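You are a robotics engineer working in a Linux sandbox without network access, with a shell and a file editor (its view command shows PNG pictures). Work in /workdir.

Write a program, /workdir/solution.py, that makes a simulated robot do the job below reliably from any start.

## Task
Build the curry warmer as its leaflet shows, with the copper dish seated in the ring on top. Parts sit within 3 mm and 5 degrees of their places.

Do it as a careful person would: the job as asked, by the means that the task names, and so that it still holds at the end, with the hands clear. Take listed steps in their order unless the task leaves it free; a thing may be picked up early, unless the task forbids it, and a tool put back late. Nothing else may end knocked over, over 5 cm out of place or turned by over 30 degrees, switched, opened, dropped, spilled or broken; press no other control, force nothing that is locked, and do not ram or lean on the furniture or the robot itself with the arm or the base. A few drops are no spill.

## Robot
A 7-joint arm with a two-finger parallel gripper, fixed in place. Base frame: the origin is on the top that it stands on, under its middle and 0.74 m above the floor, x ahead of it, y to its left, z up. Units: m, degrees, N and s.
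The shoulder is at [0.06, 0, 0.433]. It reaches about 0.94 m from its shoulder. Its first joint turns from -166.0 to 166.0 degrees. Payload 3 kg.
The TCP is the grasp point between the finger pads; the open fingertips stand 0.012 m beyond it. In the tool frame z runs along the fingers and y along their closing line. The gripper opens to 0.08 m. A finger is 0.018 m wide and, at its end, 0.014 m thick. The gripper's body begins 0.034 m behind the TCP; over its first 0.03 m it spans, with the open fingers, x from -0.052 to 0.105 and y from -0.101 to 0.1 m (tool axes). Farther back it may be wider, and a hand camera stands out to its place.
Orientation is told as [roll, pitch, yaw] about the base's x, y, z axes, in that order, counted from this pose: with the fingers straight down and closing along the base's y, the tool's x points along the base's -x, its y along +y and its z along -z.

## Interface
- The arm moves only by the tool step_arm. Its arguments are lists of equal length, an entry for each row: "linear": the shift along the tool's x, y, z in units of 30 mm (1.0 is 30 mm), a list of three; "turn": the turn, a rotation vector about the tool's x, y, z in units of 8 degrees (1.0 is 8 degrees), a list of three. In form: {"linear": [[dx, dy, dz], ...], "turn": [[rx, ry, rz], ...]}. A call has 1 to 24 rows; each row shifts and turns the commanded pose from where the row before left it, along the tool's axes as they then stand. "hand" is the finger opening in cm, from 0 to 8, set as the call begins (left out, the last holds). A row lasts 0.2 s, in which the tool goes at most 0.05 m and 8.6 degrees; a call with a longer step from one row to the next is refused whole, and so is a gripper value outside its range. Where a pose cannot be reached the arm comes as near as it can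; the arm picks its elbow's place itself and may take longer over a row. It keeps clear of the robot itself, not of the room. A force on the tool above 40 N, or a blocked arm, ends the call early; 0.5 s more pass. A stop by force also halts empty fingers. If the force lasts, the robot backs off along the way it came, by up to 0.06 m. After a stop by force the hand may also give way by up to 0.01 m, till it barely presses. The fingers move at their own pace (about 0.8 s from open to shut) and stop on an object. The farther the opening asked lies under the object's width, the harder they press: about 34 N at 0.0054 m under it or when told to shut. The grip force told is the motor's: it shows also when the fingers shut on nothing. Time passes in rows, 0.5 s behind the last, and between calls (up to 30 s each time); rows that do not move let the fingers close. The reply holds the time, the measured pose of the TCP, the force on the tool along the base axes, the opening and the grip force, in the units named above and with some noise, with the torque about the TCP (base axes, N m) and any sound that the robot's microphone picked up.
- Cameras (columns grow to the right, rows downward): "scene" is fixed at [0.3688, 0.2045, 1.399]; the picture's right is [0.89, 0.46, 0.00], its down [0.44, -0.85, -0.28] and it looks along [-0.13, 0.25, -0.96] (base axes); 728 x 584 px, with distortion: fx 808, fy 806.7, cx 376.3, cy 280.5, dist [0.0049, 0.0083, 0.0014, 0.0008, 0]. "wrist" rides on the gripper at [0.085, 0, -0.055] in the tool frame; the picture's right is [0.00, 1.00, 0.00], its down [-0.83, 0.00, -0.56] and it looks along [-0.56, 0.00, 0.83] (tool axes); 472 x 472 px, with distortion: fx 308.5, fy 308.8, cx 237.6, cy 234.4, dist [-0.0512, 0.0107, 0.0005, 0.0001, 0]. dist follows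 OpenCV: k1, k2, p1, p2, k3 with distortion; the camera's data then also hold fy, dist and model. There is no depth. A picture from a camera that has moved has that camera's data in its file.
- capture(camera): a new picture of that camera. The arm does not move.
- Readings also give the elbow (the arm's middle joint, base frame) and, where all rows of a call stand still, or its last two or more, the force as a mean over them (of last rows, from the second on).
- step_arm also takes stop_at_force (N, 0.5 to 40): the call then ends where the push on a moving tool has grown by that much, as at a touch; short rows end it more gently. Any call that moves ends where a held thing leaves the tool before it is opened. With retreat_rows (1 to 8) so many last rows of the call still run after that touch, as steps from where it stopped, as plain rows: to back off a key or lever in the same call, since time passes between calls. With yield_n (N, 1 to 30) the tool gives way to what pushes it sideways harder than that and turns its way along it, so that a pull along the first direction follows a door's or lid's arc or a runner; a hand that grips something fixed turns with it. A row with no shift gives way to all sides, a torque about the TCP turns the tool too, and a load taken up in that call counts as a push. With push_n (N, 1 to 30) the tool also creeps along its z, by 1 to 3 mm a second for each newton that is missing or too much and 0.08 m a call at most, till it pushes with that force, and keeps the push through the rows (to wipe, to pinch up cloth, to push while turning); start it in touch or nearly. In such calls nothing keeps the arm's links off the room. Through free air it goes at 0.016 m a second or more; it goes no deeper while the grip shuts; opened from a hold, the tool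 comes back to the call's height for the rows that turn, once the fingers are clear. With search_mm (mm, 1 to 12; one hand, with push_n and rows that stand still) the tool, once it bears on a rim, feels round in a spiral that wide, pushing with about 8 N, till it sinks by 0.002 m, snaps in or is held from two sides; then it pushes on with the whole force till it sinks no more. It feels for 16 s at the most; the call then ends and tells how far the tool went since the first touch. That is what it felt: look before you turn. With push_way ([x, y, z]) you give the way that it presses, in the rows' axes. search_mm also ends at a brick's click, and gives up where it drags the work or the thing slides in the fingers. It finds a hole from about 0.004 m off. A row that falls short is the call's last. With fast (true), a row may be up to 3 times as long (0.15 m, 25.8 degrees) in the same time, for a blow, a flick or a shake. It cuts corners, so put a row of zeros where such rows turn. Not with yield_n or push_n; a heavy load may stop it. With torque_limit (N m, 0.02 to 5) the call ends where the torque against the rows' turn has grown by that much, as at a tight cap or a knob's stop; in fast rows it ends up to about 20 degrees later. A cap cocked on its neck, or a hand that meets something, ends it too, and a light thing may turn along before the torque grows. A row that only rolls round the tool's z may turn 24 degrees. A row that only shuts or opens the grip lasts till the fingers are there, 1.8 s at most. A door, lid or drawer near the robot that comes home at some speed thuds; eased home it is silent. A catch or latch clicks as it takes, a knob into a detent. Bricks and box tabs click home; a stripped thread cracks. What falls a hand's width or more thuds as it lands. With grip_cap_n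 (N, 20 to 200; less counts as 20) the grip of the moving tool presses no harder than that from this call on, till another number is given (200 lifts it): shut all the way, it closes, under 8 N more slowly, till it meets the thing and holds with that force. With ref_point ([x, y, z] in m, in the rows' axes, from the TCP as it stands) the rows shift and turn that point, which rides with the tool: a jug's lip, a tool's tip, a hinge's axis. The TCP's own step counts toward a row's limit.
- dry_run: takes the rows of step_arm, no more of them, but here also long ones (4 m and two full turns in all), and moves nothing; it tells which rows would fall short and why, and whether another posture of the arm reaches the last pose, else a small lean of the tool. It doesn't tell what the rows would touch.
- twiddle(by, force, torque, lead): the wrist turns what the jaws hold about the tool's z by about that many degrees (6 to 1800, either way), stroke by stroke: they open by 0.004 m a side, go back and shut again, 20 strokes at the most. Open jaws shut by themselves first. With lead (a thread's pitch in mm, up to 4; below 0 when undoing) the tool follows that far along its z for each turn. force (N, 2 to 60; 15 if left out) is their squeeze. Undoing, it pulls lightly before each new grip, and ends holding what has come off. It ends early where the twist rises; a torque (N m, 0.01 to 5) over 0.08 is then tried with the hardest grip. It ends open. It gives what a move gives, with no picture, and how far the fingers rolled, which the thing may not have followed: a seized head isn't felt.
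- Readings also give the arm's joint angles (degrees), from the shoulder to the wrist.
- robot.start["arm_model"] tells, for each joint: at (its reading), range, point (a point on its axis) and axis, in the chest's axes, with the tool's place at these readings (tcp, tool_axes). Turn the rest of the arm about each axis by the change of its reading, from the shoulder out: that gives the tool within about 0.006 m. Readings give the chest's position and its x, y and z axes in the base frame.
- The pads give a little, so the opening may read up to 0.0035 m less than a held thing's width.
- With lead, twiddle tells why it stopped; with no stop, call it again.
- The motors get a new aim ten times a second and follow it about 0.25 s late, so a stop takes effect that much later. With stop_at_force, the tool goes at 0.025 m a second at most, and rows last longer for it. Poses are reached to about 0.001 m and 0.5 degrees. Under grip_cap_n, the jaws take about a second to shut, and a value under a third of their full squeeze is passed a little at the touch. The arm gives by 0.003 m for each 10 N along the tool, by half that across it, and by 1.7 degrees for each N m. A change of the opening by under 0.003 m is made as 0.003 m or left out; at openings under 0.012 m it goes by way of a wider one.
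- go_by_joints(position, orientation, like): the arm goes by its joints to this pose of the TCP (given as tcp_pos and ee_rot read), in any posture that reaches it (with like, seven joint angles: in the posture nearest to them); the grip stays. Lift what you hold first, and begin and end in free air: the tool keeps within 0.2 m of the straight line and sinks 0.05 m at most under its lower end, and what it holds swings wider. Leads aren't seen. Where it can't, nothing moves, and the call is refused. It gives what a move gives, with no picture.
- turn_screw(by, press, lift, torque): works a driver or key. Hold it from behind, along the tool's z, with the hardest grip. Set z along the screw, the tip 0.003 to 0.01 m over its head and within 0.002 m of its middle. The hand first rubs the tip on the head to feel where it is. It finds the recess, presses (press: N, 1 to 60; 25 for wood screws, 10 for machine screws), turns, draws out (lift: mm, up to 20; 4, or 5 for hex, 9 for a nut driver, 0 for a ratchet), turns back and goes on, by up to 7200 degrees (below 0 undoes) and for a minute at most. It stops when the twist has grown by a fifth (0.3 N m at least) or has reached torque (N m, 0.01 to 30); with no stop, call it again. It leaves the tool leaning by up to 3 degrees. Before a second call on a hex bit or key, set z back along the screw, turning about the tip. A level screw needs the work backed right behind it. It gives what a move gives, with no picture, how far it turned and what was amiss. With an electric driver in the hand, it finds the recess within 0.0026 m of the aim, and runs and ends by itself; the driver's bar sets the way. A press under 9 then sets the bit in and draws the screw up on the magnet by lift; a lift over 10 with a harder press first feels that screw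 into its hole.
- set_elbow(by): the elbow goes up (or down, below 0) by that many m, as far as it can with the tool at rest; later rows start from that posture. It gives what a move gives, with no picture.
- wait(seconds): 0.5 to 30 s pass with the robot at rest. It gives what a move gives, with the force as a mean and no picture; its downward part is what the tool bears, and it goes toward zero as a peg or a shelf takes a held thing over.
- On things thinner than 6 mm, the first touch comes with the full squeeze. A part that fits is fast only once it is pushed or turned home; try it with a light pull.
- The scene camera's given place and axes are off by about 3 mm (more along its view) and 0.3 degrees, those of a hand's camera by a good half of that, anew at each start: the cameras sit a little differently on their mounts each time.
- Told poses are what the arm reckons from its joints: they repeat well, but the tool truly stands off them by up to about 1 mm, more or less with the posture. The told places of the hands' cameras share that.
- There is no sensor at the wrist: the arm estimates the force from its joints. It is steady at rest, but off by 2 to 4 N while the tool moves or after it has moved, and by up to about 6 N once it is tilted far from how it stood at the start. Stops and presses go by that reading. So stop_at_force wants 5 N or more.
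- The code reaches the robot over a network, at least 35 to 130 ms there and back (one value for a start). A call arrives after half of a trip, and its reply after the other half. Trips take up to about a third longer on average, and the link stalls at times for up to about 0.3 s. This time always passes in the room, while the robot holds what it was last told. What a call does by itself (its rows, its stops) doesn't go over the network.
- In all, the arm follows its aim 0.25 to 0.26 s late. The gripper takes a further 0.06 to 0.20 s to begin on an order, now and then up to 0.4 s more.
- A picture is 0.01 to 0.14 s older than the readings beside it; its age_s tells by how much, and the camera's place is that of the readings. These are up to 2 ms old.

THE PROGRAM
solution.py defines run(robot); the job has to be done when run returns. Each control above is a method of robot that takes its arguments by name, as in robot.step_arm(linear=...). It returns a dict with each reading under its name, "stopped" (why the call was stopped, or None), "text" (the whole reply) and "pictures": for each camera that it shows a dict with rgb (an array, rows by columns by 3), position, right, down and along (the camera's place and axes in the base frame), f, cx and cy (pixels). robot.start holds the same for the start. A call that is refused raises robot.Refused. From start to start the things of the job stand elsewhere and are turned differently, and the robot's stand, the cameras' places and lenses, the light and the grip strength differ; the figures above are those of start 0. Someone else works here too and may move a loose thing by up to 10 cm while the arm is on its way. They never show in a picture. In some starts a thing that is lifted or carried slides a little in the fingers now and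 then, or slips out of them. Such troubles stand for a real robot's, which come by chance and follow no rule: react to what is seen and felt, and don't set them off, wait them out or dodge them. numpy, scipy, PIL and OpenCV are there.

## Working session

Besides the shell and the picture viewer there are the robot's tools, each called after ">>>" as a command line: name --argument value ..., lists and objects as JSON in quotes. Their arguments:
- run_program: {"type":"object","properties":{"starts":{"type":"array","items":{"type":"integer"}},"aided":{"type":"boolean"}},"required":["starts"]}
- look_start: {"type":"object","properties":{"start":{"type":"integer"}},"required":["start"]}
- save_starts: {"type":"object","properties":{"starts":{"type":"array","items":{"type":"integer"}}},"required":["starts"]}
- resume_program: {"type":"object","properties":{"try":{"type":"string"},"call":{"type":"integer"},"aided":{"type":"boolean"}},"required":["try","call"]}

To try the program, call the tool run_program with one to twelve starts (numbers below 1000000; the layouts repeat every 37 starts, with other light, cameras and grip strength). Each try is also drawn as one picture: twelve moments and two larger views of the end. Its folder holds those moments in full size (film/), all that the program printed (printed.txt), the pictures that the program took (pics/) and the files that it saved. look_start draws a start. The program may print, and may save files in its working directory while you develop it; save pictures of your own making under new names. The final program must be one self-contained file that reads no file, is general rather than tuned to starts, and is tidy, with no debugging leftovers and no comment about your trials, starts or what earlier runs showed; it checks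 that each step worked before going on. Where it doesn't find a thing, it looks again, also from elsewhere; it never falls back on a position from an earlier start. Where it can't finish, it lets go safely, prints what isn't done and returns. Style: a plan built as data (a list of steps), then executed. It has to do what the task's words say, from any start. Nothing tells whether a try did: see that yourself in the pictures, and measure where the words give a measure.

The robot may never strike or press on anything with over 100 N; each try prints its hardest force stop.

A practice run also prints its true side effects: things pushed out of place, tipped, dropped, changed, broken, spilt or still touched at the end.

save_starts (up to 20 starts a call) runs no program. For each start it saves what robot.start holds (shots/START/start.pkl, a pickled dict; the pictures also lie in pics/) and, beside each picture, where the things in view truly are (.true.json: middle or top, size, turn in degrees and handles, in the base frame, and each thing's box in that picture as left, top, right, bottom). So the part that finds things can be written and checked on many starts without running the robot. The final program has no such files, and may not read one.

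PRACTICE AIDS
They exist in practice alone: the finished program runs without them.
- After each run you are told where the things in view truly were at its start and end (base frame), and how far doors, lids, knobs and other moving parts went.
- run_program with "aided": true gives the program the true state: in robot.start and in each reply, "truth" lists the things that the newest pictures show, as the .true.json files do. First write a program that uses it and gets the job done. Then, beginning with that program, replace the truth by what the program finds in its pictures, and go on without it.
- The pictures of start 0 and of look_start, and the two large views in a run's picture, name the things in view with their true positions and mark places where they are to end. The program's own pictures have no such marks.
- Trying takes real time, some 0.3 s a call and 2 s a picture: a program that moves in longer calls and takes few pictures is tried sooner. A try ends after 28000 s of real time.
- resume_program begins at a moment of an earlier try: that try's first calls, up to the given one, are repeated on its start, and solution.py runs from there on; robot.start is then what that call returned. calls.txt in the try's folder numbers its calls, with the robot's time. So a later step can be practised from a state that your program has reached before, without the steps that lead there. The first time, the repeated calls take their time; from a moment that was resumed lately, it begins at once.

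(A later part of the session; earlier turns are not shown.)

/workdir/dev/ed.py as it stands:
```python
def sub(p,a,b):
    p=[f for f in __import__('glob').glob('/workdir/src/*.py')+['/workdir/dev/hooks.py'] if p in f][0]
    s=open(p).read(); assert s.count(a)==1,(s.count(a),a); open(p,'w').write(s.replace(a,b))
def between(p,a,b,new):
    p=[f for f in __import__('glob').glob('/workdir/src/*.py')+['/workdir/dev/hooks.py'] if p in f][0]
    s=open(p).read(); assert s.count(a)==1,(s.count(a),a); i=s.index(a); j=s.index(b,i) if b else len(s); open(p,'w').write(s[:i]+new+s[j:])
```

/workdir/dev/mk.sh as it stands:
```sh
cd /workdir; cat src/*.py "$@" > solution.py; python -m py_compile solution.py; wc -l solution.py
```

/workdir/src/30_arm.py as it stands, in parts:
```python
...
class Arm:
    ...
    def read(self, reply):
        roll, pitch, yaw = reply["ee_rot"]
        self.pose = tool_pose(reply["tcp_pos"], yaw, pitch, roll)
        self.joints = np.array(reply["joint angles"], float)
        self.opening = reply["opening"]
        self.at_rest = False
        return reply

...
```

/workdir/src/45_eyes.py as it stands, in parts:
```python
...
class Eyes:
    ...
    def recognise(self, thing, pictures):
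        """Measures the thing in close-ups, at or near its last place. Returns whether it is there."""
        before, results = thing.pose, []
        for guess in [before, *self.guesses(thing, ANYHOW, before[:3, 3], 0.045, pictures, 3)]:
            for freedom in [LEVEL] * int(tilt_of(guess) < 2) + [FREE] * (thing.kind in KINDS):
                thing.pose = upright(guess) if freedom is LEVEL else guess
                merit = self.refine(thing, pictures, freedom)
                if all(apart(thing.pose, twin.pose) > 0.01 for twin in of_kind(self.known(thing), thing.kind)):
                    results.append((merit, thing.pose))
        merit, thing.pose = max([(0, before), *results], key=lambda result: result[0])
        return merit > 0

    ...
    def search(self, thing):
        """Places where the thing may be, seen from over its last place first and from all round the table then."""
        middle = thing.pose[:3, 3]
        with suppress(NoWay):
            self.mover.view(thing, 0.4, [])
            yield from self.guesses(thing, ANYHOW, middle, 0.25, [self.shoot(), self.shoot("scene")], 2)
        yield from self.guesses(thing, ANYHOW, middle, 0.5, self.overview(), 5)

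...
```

View /tmp/a.png

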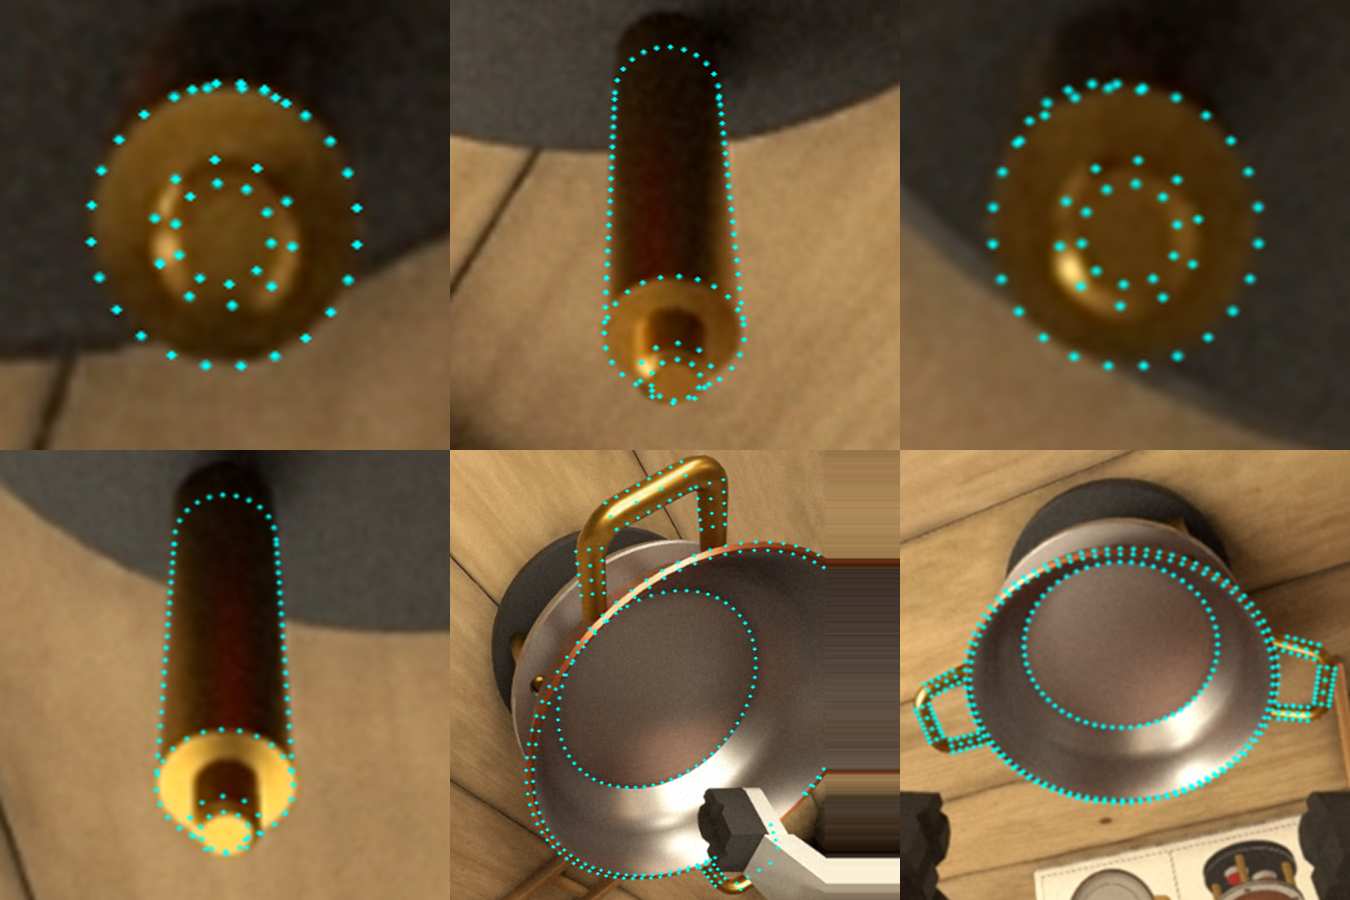

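```bash
cd /workdir && python - <<'E'
exec(open('dev/ed.py').read())
sub('45_','before[:3, 3], 0.045, pictures, 3)','before[:3, 3], 0.06, pictures, 3)')
E
sh dev/mk.sh dev/hooks.py
cat > dev/sum.py <<'E'
import sys,glob,re
for d in sorted(glob.glob(f'runs/{sys.argv[1]}_*')):
    L=open(d+'/log.txt').read().splitlines()
    f=[l.split()[1:] for l in L if l.startswith('FINAL')]
    g={}
    for l in L:
        if l.startswith('GRIP'): k=re.search(r'\] (\w+) at',l)[1]; g[k[0]]=min(g.get(k[0],1),float(l.split()[1]))
    n=[]; 
    for l in L:
        if l.startswith('STEP'): n.append(0)
        if 'PIC' in l and 'line_up' in l: n[-1]+=1
    print(d[9:],' '.join(f'{k[0]}{a}'+(f'/{b}' if b!='0' else '') for k,a,b in f),'| grip',' '.join(f'{v:.2f}'[1:] for v in g.values()),'| lineups',''.join(str(min(x,9)) for x in n),'| notrec',sum(l.startswith('RECOGNISE False') for l in L),'notconf',sum(l.startswith('CONFIRM False') for l in L),'short',sum('fall short' in l for l in L),'ref',sum('REFUSED' in l for l in L))
E
```

```text
1548 solution.py
```

>>> run_program --starts '[19,36,27,3,6,8,9,12]' --aided true

```text
start 19: the program ran to its end; ended at 800 s after 616 calls; force stops 0; side effects: none; picture: runs/013_start19/film.png
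truly, at the start (base frame, m): warmer base middle [0.483, 0.232, 0.009], turned -7.0 degrees; brass post middle [0.164, 0.174, 0.047], turned 32.0 degrees; brass post middle [0.201, 0.197, 0.047], turned 32.0 degrees; brass post middle [0.238, 0.221, 0.047], turned 32.0 degrees; brass post middle [0.275, 0.244, 0.047], turned 32.0 degrees; red tealight middle [0.535, 0.072, 0.008], turned -2.0 degrees; red tealight middle [0.391, 0.366, 0.008], turned 176.0 degrees; top ring middle [0.217, 0.405, 0.018], turned -1.0 degrees; copper curry dish middle [0.67, 0.261, 0.032], turned -91.0 degrees; post holder middle [0.22, 0.209, 0.009], turned 32.0 degrees
truly, at the end (base frame, m): warmer base middle [0.483, 0.232, 0.009], turned -7.0 degrees; brass post middle [0.533, 0.272, 0.047], turned 78.0 degrees; brass post middle [0.522, 0.182, 0.047], turned 34.0 degrees; brass post middle [0.432, 0.192, 0.047], turned -19.0 degrees; red tealight middle [0.51, 0.229, 0.021], turned -162.0 degrees; top ring middle [0.483, 0.232, 0.08], turned -7.0 degrees; copper curry dish middle [0.482, 0.232, 0.11], turned 173.0 degrees; post holder middle [0.259, 0.209, 0.009], turned 33.0 degrees
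tealight 2: the part is no longer where it was seen
top ring: the part does not sit in its place
copper dish: the part has left the fingers
copper dish: the part has left the fingers
The curry warmer is built.

start 36: the program ran to its end; ended at 633 s after 452 calls; force stops 0; side effects: none; picture: runs/013_start36/film.png
truly, at the start (base frame, m): warmer base middle [0.262, 0.207, 0.009], turned -88.0 degrees; brass post middle [0.164, 0.481, 0.047], turned -66.0 degrees; brass post middle [0.182, 0.441, 0.047], turned -66.0 degrees; brass post middle [0.199, 0.401, 0.047], turned -66.0 degrees; brass post middle [0.217, 0.361, 0.047], turned -66.0 degrees; red tealight middle [0.403, 0.171, 0.008], turned -32.0 degrees; red tealight middle [0.423, 0.529, 0.008], turned -78.0 degrees; top ring middle [0.388, 0.402, 0.018], turned -90.0 degrees; copper curry dish middle [0.401, -0.012, 0.032], turned 75.0 degrees; post holder middle [0.191, 0.421, 0.009], turned -66.0 degrees; ring rest middle [0.388, 0.402, 0.007], turned -90.0 degrees; mill drawer middle [0.21, 0.661, 0.018], turned -90.0 degrees; bridge bar middle [0.34, 0.695, 0.018], turned -90.0 degrees; red crank middle [0.395, 0.691, 0.025], turned -90.0 degrees; mill parts rest middle [0.395, 0.695, 0.007], turned -90.0 degrees
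truly, at the end (base frame, m): warmer base middle [0.262, 0.207, 0.009], turned -88.0 degrees; brass post middle [0.215, 0.251, 0.047], turned -63.0 degrees; brass post middle [0.306, 0.253, 0.047], turned -62.0 degrees; red tealight middle [0.261, 0.233, 0.021], turned -11.0 degrees; top ring middle [0.262, 0.207, 0.08], turned -179.0 degrees; copper curry dish middle [0.262, 0.206, 0.11], turned -87.0 degrees; ring rest middle [0.387, 0.402, 0.007], turned -90.0 degrees
copper dish: the part has left the fingers
The curry warmer is built.

start 27: the program ran to its end; ended at 535 s after 416 calls; force stops 0; side effects: none; picture: runs/013_start27/film.png
truly, at the start (base frame, m): warmer base middle [0.451, 0.33, 0.009], turned -14.0 degrees; brass post middle [0.186, 0.098, 0.047], turned 32.0 degrees; brass post middle [0.224, 0.121, 0.047], turned 32.0 degrees; brass post middle [0.261, 0.144, 0.047], turned 32.0 degrees; red tealight middle [0.363, 0.196, 0.008], turned 80.0 degrees; red tealight middle [0.471, 0.138, 0.008], turned -168.0 degrees; top ring middle [0.26, 0.352, 0.018], turned -3.0 degrees; copper curry dish middle [0.692, 0.241, 0.032], turned -74.0 degrees; post holder middle [0.243, 0.132, 0.009], turned 32.0 degrees
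truly, at the end (base frame, m): warmer base middle [0.451, 0.33, 0.009], turned -14.0 degrees; brass post middle [0.484, 0.275, 0.047], turned 30.0 degrees; brass post middle [0.396, 0.297, 0.047], turned 34.0 degrees; top ring middle [0.451, 0.33, 0.08], turned -14.0 degrees; copper curry dish middle [0.451, 0.33, 0.11], turned -14.0 degrees; post holder middle [0.243, 0.132, 0.009], turned 32.0 degrees; ring rest middle [0.259, 0.352, 0.007], turned -3.0 degrees
The curry warmer is built.

start 3: the program ran to its end; ended at 526 s after 403 calls; force stops 0; side effects: none; picture: runs/013_start3/film.png
truly, at the start (base frame, m): warmer base middle [0.466, 0.386, 0.009], turned -64.0 degrees; brass post middle [0.275, 0.219, 0.047], turned 7.0 degrees; brass post middle [0.319, 0.225, 0.047], turned 7.0 degrees; brass post middle [0.363, 0.23, 0.047], turned 7.0 degrees; brass post middle [0.406, 0.235, 0.047], turned 7.0 degrees; red tealight middle [0.087, 0.288, 0.008], turned 174.0 degrees; red tealight middle [0.333, 0.089, 0.008], turned 42.0 degrees; top ring middle [0.238, 0.379, 0.018], turned 4.0 degrees; copper curry dish middle [0.683, 0.292, 0.032], turned 89.0 degrees; post holder middle [0.341, 0.227, 0.009], turned 7.0 degrees; ring rest middle [0.238, 0.379, 0.007], turned 4.0 degrees; curry warmer leaflet middle [0.45, 0.629, 0.133], turned 0.0 degrees
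truly, at the end (base frame, m): warmer base middle [0.466, 0.386, 0.009], turned -64.0 degrees; brass post middle [0.405, 0.406, 0.047], turned -17.0 degrees; brass post middle [0.445, 0.325, 0.047], turned -3.0 degrees; top ring middle [0.466, 0.386, 0.08], turned -64.0 degrees; copper curry dish middle [0.467, 0.386, 0.11], turned 116.0 degrees; post holder middle [0.34, 0.225, 0.009], turned 7.0 degrees
The curry warmer is built.

start 6: the program ran to its end; ended at 507 s after 403 calls; force stops 0; side effects: none; picture: runs/013_start6/film.png
truly, at the start (base frame, m): warmer base middle [0.194, 0.513, 0.009], turned 45.0 degrees; brass post middle [0.132, 0.283, 0.047], turned 46.0 degrees; brass post middle [0.163, 0.315, 0.047], turned 46.0 degrees; brass post middle [0.193, 0.346, 0.047], turned 46.0 degrees; brass post middle [0.224, 0.378, 0.047], turned 46.0 degrees; red tealight middle [0.07, 0.557, 0.008], turned 40.0 degrees; red tealight middle [0.117, 0.644, 0.008], turned 175.0 degrees; top ring middle [-0.026, 0.465, 0.018], turned 47.0 degrees; copper curry dish middle [0.286, 0.713, 0.032], turned 153.0 degrees; ring rest middle [-0.026, 0.465, 0.007], turned 47.0 degrees; curry warmer leaflet middle [-0.062, 0.753, 0.133], turned 43.0 degrees; nylon washer middle [-0.304, 0.269, 0.016], turned 45.0 degrees; red crank middle [-0.238, 0.25, 0.025], turned 45.0 degrees; mill parts rest middle [-0.24, 0.247, 0.007], turned 45.0 degrees; bridge bar middle [-0.202, 0.209, 0.018], turned 45.0 degrees
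truly, at the end (base frame, m): warmer base middle [0.194, 0.513, 0.009], turned 45.0 degrees; brass post middle [0.258, 0.513, 0.047], turned 12.0 degrees; brass post middle [0.194, 0.449, 0.047], turned 41.0 degrees; top ring middle [0.195, 0.513, 0.08], turned 45.0 degrees; copper curry dish middle [0.196, 0.513, 0.11], turned 44.0 degrees; post holder middle [0.178, 0.33, 0.009], turned 47.0 degrees
The curry warmer is built.

start 8: the program ran to its end; ended at 545 s after 425 calls; force stops 0; side effects: none; picture: runs/013_start8/film.png
truly, at the start (base frame, m): warmer base middle [0.131, 0.561, 0.009], turned 46.0 degrees; brass post middle [-0.041, 0.349, 0.047], turned 22.0 degrees; brass post middle [0.0, 0.366, 0.047], turned 22.0 degrees; brass post middle [0.041, 0.382, 0.047], turned 22.0 degrees; brass post middle [0.082, 0.398, 0.047], turned 22.0 degrees; red tealight middle [0.004, 0.62, 0.008], turned -168.0 degrees; red tealight middle [0.208, 0.285, 0.008], turned 146.0 degrees; top ring middle [-0.075, 0.507, 0.018], turned 47.0 degrees; copper curry dish middle [0.288, 0.729, 0.032], turned 169.0 degrees; post holder middle [0.021, 0.374, 0.009], turned 22.0 degrees; ring rest middle [-0.075, 0.507, 0.007], turned 47.0 degrees
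truly, at the end (base frame, m): warmer base middle [0.131, 0.561, 0.009], turned 46.0 degrees; brass post middle [0.13, 0.625, 0.047], turned 36.0 degrees; brass post middle [0.196, 0.563, 0.047], turned 29.0 degrees; brass post middle [0.133, 0.497, 0.047], turned 25.0 degrees; red tealight middle [0.15, 0.58, 0.021], turned 127.0 degrees; top ring middle [0.132, 0.561, 0.08], turned 46.0 degrees; copper curry dish middle [0.131, 0.562, 0.11], turned -134.0 degrees; post holder middle [0.019, 0.374, 0.009], turned 22.0 degrees
tealight 2: the part is no longer where it was seen
The curry warmer is built.

start 9: the program ran to its end; ended at 581 s after 474 calls; force stops 0; side effects: none; picture: runs/013_start9/film.png
truly, at the start (base frame, m): warmer base middle [0.117, 0.579, 0.009], turned 39.0 degrees; brass post middle [0.001, 0.321, 0.047], turned 39.0 degrees; brass post middle [0.035, 0.349, 0.047], turned 39.0 degrees; brass post middle [0.069, 0.376, 0.047], turned 39.0 degrees; brass post middle [0.104, 0.403, 0.047], turned 39.0 degrees; red tealight middle [0.007, 0.656, 0.008], turned -37.0 degrees; red tealight middle [0.278, 0.513, 0.008], turned -21.0 degrees; copper curry dish middle [0.342, 0.723, 0.032], turned -23.0 degrees; post holder middle [0.052, 0.362, 0.009], turned 39.0 degrees
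truly, at the end (base frame, m): warmer base middle [0.117, 0.579, 0.009], turned 39.0 degrees; brass post middle [0.18, 0.572, 0.047], turned 56.0 degrees; brass post middle [0.11, 0.515, 0.047], turned 17.0 degrees; top ring middle [0.116, 0.579, 0.08], turned 39.0 degrees; copper curry dish middle [0.116, 0.58, 0.11], turned 38.0 degrees; post holder middle [0.053, 0.362, 0.009], turned 38.0 degrees
tealight 2: the part is no longer where it was seen
top ring: the part has left the fingers
The curry warmer is built.

start 12: the program ran to its end; ended at 496 s after 406 calls; force stops 0; side effects: none; picture: runs/013_start12/film.png
truly, at the start (base frame, m): warmer base middle [0.184, 0.512, 0.009], turned 40.0 degrees; brass post middle [0.182, 0.31, 0.047], turned 12.0 degrees; brass post middle [0.225, 0.319, 0.047], turned 12.0 degrees; brass post middle [0.268, 0.327, 0.047], turned 12.0 degrees; brass post middle [0.311, 0.336, 0.047], turned 12.0 degrees; red tealight middle [0.116, 0.397, 0.008], turned 43.0 degrees; red tealight middle [0.026, 0.588, 0.008], turned 141.0 degrees; top ring middle [-0.071, 0.434, 0.018], turned 34.0 degrees; copper curry dish middle [0.37, 0.667, 0.032], turned -41.0 degrees; post holder middle [0.247, 0.323, 0.009], turned 12.0 degrees
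truly, at the end (base frame, m): warmer base middle [0.184, 0.512, 0.009], turned 40.0 degrees; brass post middle [0.248, 0.507, 0.047], turned -7.0 degrees; brass post middle [0.179, 0.448, 0.047], turned 12.0 degrees; top ring middle [0.185, 0.513, 0.08], turned 40.0 degrees; copper curry dish middle [0.184, 0.511, 0.11], turned -140.0 degrees; post holder middle [0.246, 0.322, 0.009], turned 11.0 degrees
The curry warmer is built.
```

```bash
cd /workdir && python dev/sum.py 013
```

```text
start12 t0.8 t0.7 p0.6 p0.9 p0.6 p0.5 r1.4 d1.0 | grip .88 .69 .76 .78 | lineups 22222223 | notrec 0 notconf 0 short 0 ref 1
start19 t0.4 t0.4 p0.8 p0.7 p0.6 p0.6 r0.0/1 d1.0 | grip .88 .71 .62 .73 | lineups 602222221003 | notrec 1 notconf 1 short 0 ref 0
start27 t1.0 t1.3 p0.1 p0.1 p0.9 p0.9 r0.0 d0.0 | grip .87 .70 .74 .77 | lineups 22222222 | notrec 0 notconf 0 short 0 ref 0
start3 t0.9 t1.2 p0.5 p1.0 p0.5 p1.0 r0.0 d1.0 | grip .70 .69 .70 .76 | lineups 22222222 | notrec 0 notconf 0 short 0 ref 0
start36 t1.4 t1.0 p0.9 p0.4 p0.9 p0.9 r0.0/1 d1.0/1 | grip .89 .72 .74 .66 | lineups 222222202 | notrec 1 notconf 0 short 0 ref 0
start6 t0.9 t0.1 p0.0 p1.4 p0.0 p1.0 r0.0 d2.0/1 | grip .89 .68 .74 .66 | lineups 22222222 | notrec 0 notconf 0 short 0 ref 1
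start8 t1.0 t0.5 p0.9 p1.0 p1.3 p0.1 r1.0 d1.0 | grip .89 .77 .78 .79 | lineups 202222222 | notrec 0 notconf 1 short 0 ref 1
start9 t1.0 t0.0 p0.5 p0.7 p0.8 p0.9 r1.0 d1.4/1 | grip .85 .68 .73 .76 | lineups 4022222022 | notrec 1 notconf 1 short 0 ref 1
```

```bash
cd /workdir && ls && wc -l src/*.py && cat src/10_geom.py src/20_space.py
```

```text
__pycache__
dev
pics
runs
shots
solution.py
src
start0
  176 src/10_geom.py
  175 src/20_space.py
  103 src/30_arm.py
  251 src/35_mover.py
  320 src/40_vision.py
  227 src/45_eyes.py
  217 src/50_task.py
 1469 total
"""Builds the curry warmer: tealights, posts, top ring and copper dish, in the leaflet's order.

Poses are 4 x 4 matrices in the robot's base frame; lengths are in m and angles in degrees.
"""
from contextlib import suppress
from dataclasses import dataclass
from itertools import chain, combinations, cycle, islice, product

import cv2
import numpy as np
from numpy.linalg import inv, norm
from scipy import ndimage
from scipy.spatial.transform import Rotation


# ---------------------------------------------------------------- poses

def pose(at=(0, 0, 0), yaw=0, pitch=0, roll=0):
    matrix = np.eye(4)
    matrix[:3, :3] = Rotation.from_euler("xyz", [roll, pitch, yaw], degrees=True).as_matrix()
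    matrix[:3, 3] = at
    return matrix


FINGERS_DOWN = np.diag([-1.0, 1.0, -1.0, 1.0])
UP = np.array([0.0, 0.0, 1.0])
SHOULDER = np.array([0.06, 0.0])


def tool_pose(at, yaw, pitch=0, roll=0):
    return pose(at, yaw, pitch, roll) @ FINGERS_DOWN


def placed(frame, points):
    """Points given in a frame (or in each of several frames), in the base frame."""
    return np.asarray(points) @ np.swapaxes(frame[..., :3, :3], -1, -2) + frame[..., None, :3, 3]


def shifted(frame, by):
    frame = np.array(frame)
    frame[..., :3, 3] += by
    return frame


def raised(frame, by):
    return shifted(frame, np.multiply.outer(by, UP))


def wrapped(angle, period=360):
    return (angle + period / 2) % period - period / 2


def yaw_of(frame):
    return np.degrees(np.arctan2(-frame[..., 0, 1], frame[..., 1, 1]))


def tilt_of(frame):
    return np.degrees(np.arccos(np.clip(frame[2, 2], -1, 1)))


def turn_between(a, b):
    """Rotation vector, in a's axes, that turns frame a into frame b."""
    return Rotation.from_matrix(a[:3, :3].T @ b[:3, :3]).as_rotvec(degrees=True)


def apart(a, b):
    return norm(a[:3, 3] - b[:3, 3])


def aside(a, b):
    return norm(a[:2, 3] - b[:2, 3])


def blend(a, b, share):
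    frame = shifted(a, share * (b[:3, 3] - a[:3, 3]))
    frame[:3, :3] = a[:3, :3] @ Rotation.from_rotvec(share * turn_between(a, b), degrees=True).as_matrix()
    return frame


def ramp(value, zero, one):
    return np.clip((value - zero) / (one - zero), 0, 1)


def circle(radius, z, count=48, first=0):
    angle = np.radians(first + np.arange(count) * 360 / count)
    return np.column_stack([radius * np.cos(angle), radius * np.sin(angle), np.full(count, z)])


# ---------------------------------------------------------------- the parts and the plan

BASE_R, BASE_H, BEVEL = 0.080, 0.018, 0.003
HOLE_CIRCLE, HOLE_R = 0.064, 0.0042
RECESS_X, RECESS_R, RECESS_FLOOR = 0.027, 0.0205, 0.013
TEALIGHT_R, TEALIGHT_H = 0.019, 0.016
POST_R, POST_HALF, PEG_R, PEG_END = 0.007, 0.029, 0.0035, 0.0365
RING_R, RING_BORE, RING_H, REST_H = 0.076, 0.052, 0.008, 0.014
DISH_R, DISH_H, DISH_FOOT = 0.078, 0.052, 0.006
CHAMFER = 0.0011
RAIL = 0.0325, 0.0425
HOLDER_H, HOLDER_PITCH = 0.018, 0.044
LEAFLET_W, LEAFLET_L, LEAFLET_SLOPE = 0.42, 0.297, 62
RING_SEAT = BASE_H + 2 * POST_HALF
HOLES = circle(HOLE_CIRCLE, 0, 4, 45)
HOLDER_PLACES = [(HOLDER_PITCH * (i - 1.5), 0, HOLDER_H + POST_HALF) for i in range(4)]


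@dataclass(frozen=True)
class Kind:
    """How one sort of part is handled."""
    width: float    # between the fingers when it is held
    spare: float    # by how much they stand wider on the way to it and from it
    squeeze: float  # N at most
    symmetry: int   # turn about its axis after which it fits its seat again
    entry: float    # how deep it goes into its seat
    gap: float      # how far over its seat it is let go; below 0 it is pressed on
    push: float     # N at which setting it down ends
    play: tuple     # how it may shift and turn in the fingers, in the tool's axes


KINDS = {
    "tealight": Kind(0.0370, 0.015, 20, 10, 0.0050, 0.0012, 7, (0.001, 0.002, 0.003, 1, 2, 0)),
    "post": Kind(0.0138, 0.014, 200, 10, 0.0075, 0.0010, 12, (0.002, 0.002, 0.003, 1, 1, 1)),
    "ring": Kind(0.0245, 0.016, 200, 90, 0.0075, 0.0, 11, (0.003, 0.003, 0.004, 4, 3, 3)),
    "dish": Kind(0.0030, 0.023, 200, 180, 0.0060, -0.0005, 10, (0.001, 0.001, 0.004, 4, 3, 4)),
    "holder": Kind(0.0395, 0.020, 20, 180, 0, 0, 15, ()),
}


@dataclass(frozen=True)
class Step:
    """One part to be set into its seat, which is given in the frame of the warmer's base."""
    name: str
    kind: str
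    seat: tuple


def make_plan(base):
    """The leaflet's steps. Like seats are filled from the robot outward, which leaves the hand most room."""
    def outward(places):
        return sorted(places, key=lambda place: norm(placed(base.pose, [place])[0, :2] - SHOULDER))

    recesses = outward([(x, 0, RECESS_FLOOR) for x in (RECESS_X, -RECESS_X)])
    holes = outward([(x, y, BASE_H + POST_HALF) for x, y, _ in HOLES])
    return [*[Step(f"tealight {i}", "tealight", seat) for i, seat in enumerate(recesses, 1)],
            *[Step(f"post {i}", "post", seat) for i, seat in enumerate(holes, 1)],
            Step("top ring", "ring", (0, 0, RING_SEAT)),
            Step("copper dish", "dish", (0, 0, RING_SEAT + RING_H - DISH_FOOT))]


@dataclass(eq=False)
class Thing:
    """A post's frame lies in its middle, a leaflet's on its front edge, all others under the middle."""
    kind: str
    pose: np.ndarray


def of_kind(things, *kinds):
    return [thing for thing in things if thing.kind in kinds]


def other_than(things, *left_out):
    return [thing for thing in things if thing not in left_out]


class Trouble(Exception):
    """Something did not go as planned; the step is to be begun anew."""


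class NoWay(Trouble):
    """The arm cannot go where it was meant to, and has stayed in free air."""


class NoGrasp(NoWay):
    """The hand cannot take a part in a way that lets it go where it should."""


# ---------------------------------------------------------------- room for the hand

def box(low, high, frame=None):
    """Signed distance to a box, as a function of points."""
    middle, half = np.add(high, low) / 2, np.subtract(high, low) / 2

    def distance(points):
        if frame is not None:
            points = (points - frame[:3, 3]) @ frame[:3, :3]
        beyond = np.abs(points - middle) - half
        return norm(np.maximum(beyond, 0), axis=-1) + np.minimum(beyond.max(axis=-1), 0)
    return distance


def tube(outer, bottom, top, inner=-1.0, at=(0, 0), bevel=0.0):
    """Signed distance to an upright cylinder or tube, as a function of points."""
    def distance(points):
        radius = np.hypot(points[..., 0] - at[0], points[..., 1] - at[1])
        side = np.maximum(radius - outer, inner - radius)
        ends = np.maximum(points[..., 2] - top, bottom - points[..., 2])
        plain = np.hypot(np.maximum(side, 0), np.maximum(ends, 0)) + np.minimum(np.maximum(side, ends), 0)
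        return np.maximum(plain, 0.7 * (radius - outer + points[..., 2] - top + bevel))
    return distance


def lattice(low, high, pitch):
    axes = [np.linspace(a, b, int(np.ceil(abs(b - a) / pitch)) + 1) for a, b in zip(low, high)]
    return np.array(list(product(*axes)))


ROBOT_PLATE = (-0.196, -0.136, 0.068), (0.156, 0.216, 0.101)
LEAFLET_FACE = pose(roll=LEAFLET_SLOPE)
SOLIDS = {
    "base": [tube(BASE_R, 0, BASE_H, bevel=BEVEL)],
    "tealight": [tube(TEALIGHT_R, 0, TEALIGHT_H)],
    "post": [tube(POST_R, -POST_HALF, POST_HALF), tube(PEG_R - CHAMFER, -PEG_END, PEG_END)],
    "ring": [tube(RING_R, 0, RING_H - CHAMFER, RING_BORE)],
    "dish": [tube(DISH_R, 0, DISH_H, 0.0756), tube(DISH_R, 0, 0.009),
             *[box((0, -0.0245, 0.0035), (0.031, 0.0245, 0.0035), pose(yaw=yaw) @ pose((0.075, 0, 0.0456), 0, -26))
               for yaw in (0, 180)]],
    "row": [tube(radius, z - half, z + half, at=(x, y)) for x, y, z in HOLDER_PLACES
            for radius, half in [(POST_R, POST_HALF), (PEG_R - CHAMFER, PEG_END)]],
    "holder": [box((-0.085, -0.02, 0), (0.085, 0.02, HOLDER_H))],
    "rest": [box((RAIL[0], -0.075, 0), (RAIL[1], 0.075, REST_H)), box((-RAIL[1], -0.075, 0), (-RAIL[0], 0.075, REST_H)),
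             box((-0.04, -0.006, 0), (0.04, 0.006, REST_H))],
    # With the wall behind it, and the strips along that wall where other leaflets may stand.
    "leaflet": [box((-2, 0.19, 0), (2, 1, 2)), *[box((left, 0, -1), (right, LEAFLET_L, 0.005), LEAFLET_FACE)
                                                 for left, right in [(-2, -0.36), (-0.23, 0.23), (0.36, 2)]]],
    "finger": [box((-0.0095, 0.0015, -0.009), (0.0095, 0.015, 0.012)),
               box((-0.011, 0.003, -0.06), (0.011, 0.02, 0), pose(roll=22))],
    "robot": [box(*ROBOT_PLATE), tube(0.1, 0, 0.5, at=SHOULDER),
              tube(0.05, 0.1, 2, at=(-0.155, 0.175))],
}
CLOUDS = {
    "base": np.vstack([circle(BASE_R, 0, 24), circle(BASE_R, BASE_H, 24)]),
    "tealight": np.vstack([circle(TEALIGHT_R, 0, 10), circle(TEALIGHT_R, TEALIGHT_H, 10)]),
    "post": np.vstack([circle(POST_R, z, 6) for z in np.linspace(-PEG_END, PEG_END, 5)]),
    "ring": np.vstack([circle(RING_R, 0, 32), circle(RING_R, RING_H, 16), circle(RING_BORE, 0, 24), circle(0.025, 0, 8)]),
    "dish": np.vstack([circle(0.025, 0, 8), circle(0.055, 0, 24), circle(DISH_R, 0.03, 32), circle(DISH_R, DISH_H, 16),
                       lattice((-0.106, -0.026, 0.065), (0.106, 0.026, 0.065), 1)]),
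    "row": np.array(HOLDER_PLACES),
    "holder": lattice((-0.085, -0.02, 0), (0.085, 0.02, HOLDER_H), 0.04),
    "leaflet": placed(LEAFLET_FACE, lattice((-0.225, -0.005, 0), (0.225, LEAFLET_L + 0.01, 0), 0.04)),
    "finger": np.vstack([lattice((-0.009, 0, -0.009), (0.009, 0.014, 0.011), 1),
                         lattice((-0.012, 0.012, -0.04), (0.012, 0.04, -0.04), 1)]),
    "robot": lattice(*ROBOT_PLATE, 0.04),
}
HAND_BODY = np.vstack([
    lattice((-0.016, -0.102, -0.036), (0.016, 0.102, -0.036), 0.016),
    lattice((-0.024, -0.104, -0.105), (0.024, 0.104, -0.06), 0.048),
    lattice((-0.052, -0.016, -0.085), (-0.03, 0.016, -0.046), 0.022),
    lattice((0.076, -0.017, -0.07), (0.11, 0.017, -0.047), 0.024),
    lattice((0.045, 0, -0.082), (0.06, 0, -0.075), 0.02),
    circle(0.085, -0.125, 12),
])


def finger_points(opening):
    """Points of both fingers at an opening, or at each of several."""
    one = np.vstack([lattice((-0.009, 0, -0.009), (0.009, 0.014, 0.012), 0.011),
                     lattice((-0.01, 0.01, -0.024), (0.01, 0.026, -0.024), 0.02)])
    one = one + np.multiply.outer(opening, [(0, 0.5, 0)])
    return np.concatenate([one, one * (1, -1, 1)], axis=-2)


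def distance_to(things, points):
    """For each point, the distance to the nearest of the things."""
    nearest = np.ones(points.shape[:-1])
    for thing in things:
        local = (points - thing.pose[:3, 3]) @ thing.pose[:3, :3]
        for solid in SOLIDS[thing.kind]:
            nearest = np.minimum(nearest, solid(local))
    return nearest


def hand_room(things, tools, opening, support=None):
    """Room round the hand at each tool pose. The fingers need less of it, and may come close to `support`."""
    body, fingers = placed(tools, HAND_BODY), placed(tools, finger_points(opening))
    body_room = np.minimum(distance_to(things, body), body[..., 2]).min(axis=-1) - 0.003
    finger_room = distance_to([thing for thing in things if thing is not support], fingers).min(axis=-1)
    return np.where(fingers[..., 2].min(axis=-1) > 0, np.minimum(body_room, 2.5 * finger_room), -0.01)


def bearing(frame):
    return np.degrees(np.arctan2(frame[..., 1, 3] - SHOULDER[1], frame[..., 0, 3] - SHOULDER[0]))


class Kinematics:
    """The arm's chain, for many postures at once."""

    def __init__(self, start):
        model, chest = start["arm_model"], np.array(start["chest position"])
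        self.zero = np.array(model["at"])
        self.low, self.high = np.array(model["range"]).T + [[3], [-3]]
        self.points = np.array(model["point"]) + chest
        self.axes = np.array(model["axis"]) / norm(model["axis"], axis=1, keepdims=True)
        self.tool = pose(np.array(model["tcp"]) + chest)
        self.tool[:3, :3] = Rotation.from_matrix(np.array(model["tool_axes"]).T).as_matrix()

    def forward(self, joints):
        """Tool poses, and a point on each joint's axis with that axis."""
        frame = np.tile(np.eye(4), (len(joints), 1, 1))
        points, axes = [], []
        for point, axis, angle in zip(self.points, self.axes, (joints - self.zero).T):
            points.append(frame[:, :3, :3] @ point + frame[:, :3, 3])
            axes.append(frame[:, :3, :3] @ axis)
            frame[:, :3, :3] = frame[:, :3, :3] @ Rotation.from_rotvec(np.outer(angle, axis), degrees=True).as_matrix()
            frame[:, :3, 3] = points[-1] - frame[:, :3, :3] @ point
        return frame @ self.tool, np.stack(points, 1), np.stack(axes, 1)

    def solve(self, tools, joints):
        """Postures near the given ones that reach the tool poses, and whether they do."""
        free = np.ones(joints.shape)
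        for _ in range(30):
            now, points, axes = self.forward(joints)
            turn = Rotation.from_matrix(tools[:, :3, :3] @ np.swapaxes(now[:, :3, :3], 1, 2)).as_rotvec()
            error = np.hstack([tools[:, :3, 3] - now[:, :3, 3], 0.3 * turn])
            if np.abs(error).max() < 1e-5:
                break
            slopes = np.concatenate([np.cross(axes, now[:, None, :3, 3] - points), 0.3 * axes], axis=2)
            eased = slopes * free[..., None]
            normal = np.swapaxes(slopes, 1, 2) @ eased + 1e-4 * np.eye(6)
            change = np.degrees(eased @ np.linalg.solve(normal, error[..., None]))[..., 0]
            change /= np.maximum(1, np.abs(change).max(axis=1, keepdims=True) / 20)
            joints = np.clip(joints + change, self.low, self.high)
            free = np.where((joints <= self.low) | (joints >= self.high), 0.02, 1.0)
        return joints, norm(error, axis=1) < 3e-4

    def strain(self, joints):
        """How awkward postures are: joints near their ends, the elbow or the wrist turned far out."""
        slack = np.minimum(joints - self.low, self.high - joints) / (20, 15, 20, 10, 20, 15, 25)
        stretched = np.clip((65 - joints[:, 3]) / 30, 0, None)
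        return (np.sum(np.clip(1 - slack, 0, 1) ** 2, axis=1) + stretched ** 2
                + (joints[:, 2] / 90) ** 2 + (joints[:, 4] / 110) ** 2)

    def postures(self, tools):
        """The easiest posture for each tool pose, with its strain (infinite where there is none)."""
        toward = bearing(tools)
        roll = wrapped(toward - yaw_of(tools) + 45) - 45
        seeds = np.concatenate([np.column_stack(np.broadcast_arrays(toward + swing, 25, -swing, 125, swing, 35, roll))
                                for swing in (0, 35, -35)])
        joints, reached = self.solve(np.tile(tools, (3, 1, 1)), seeds)
        strain = np.where(reached, self.strain(joints), np.inf).reshape(3, -1)
        best = strain.argmin(axis=0), np.arange(len(tools))
        return joints.reshape(3, -1, 7)[best], strain[best]

    def link_room(self, things, joints):
        """Room round the forearm and the wrist in each posture."""
        tools, points, axes = self.forward(joints)
        wrist, elbow = points[:, 5], points[:, 3]
        arm = np.stack([wrist, wrist + 0.06 * axes[:, 5], wrist - 0.06 * axes[:, 5], (2 * wrist + elbow) / 3, elbow], 1)
        middles = np.concatenate([arm, placed(tools, [(0, 0, -0.16), (0, 0, -0.25)])], axis=1)
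        return np.minimum(distance_to(things, middles), middles[..., 2]).min(axis=1) - 0.062
```

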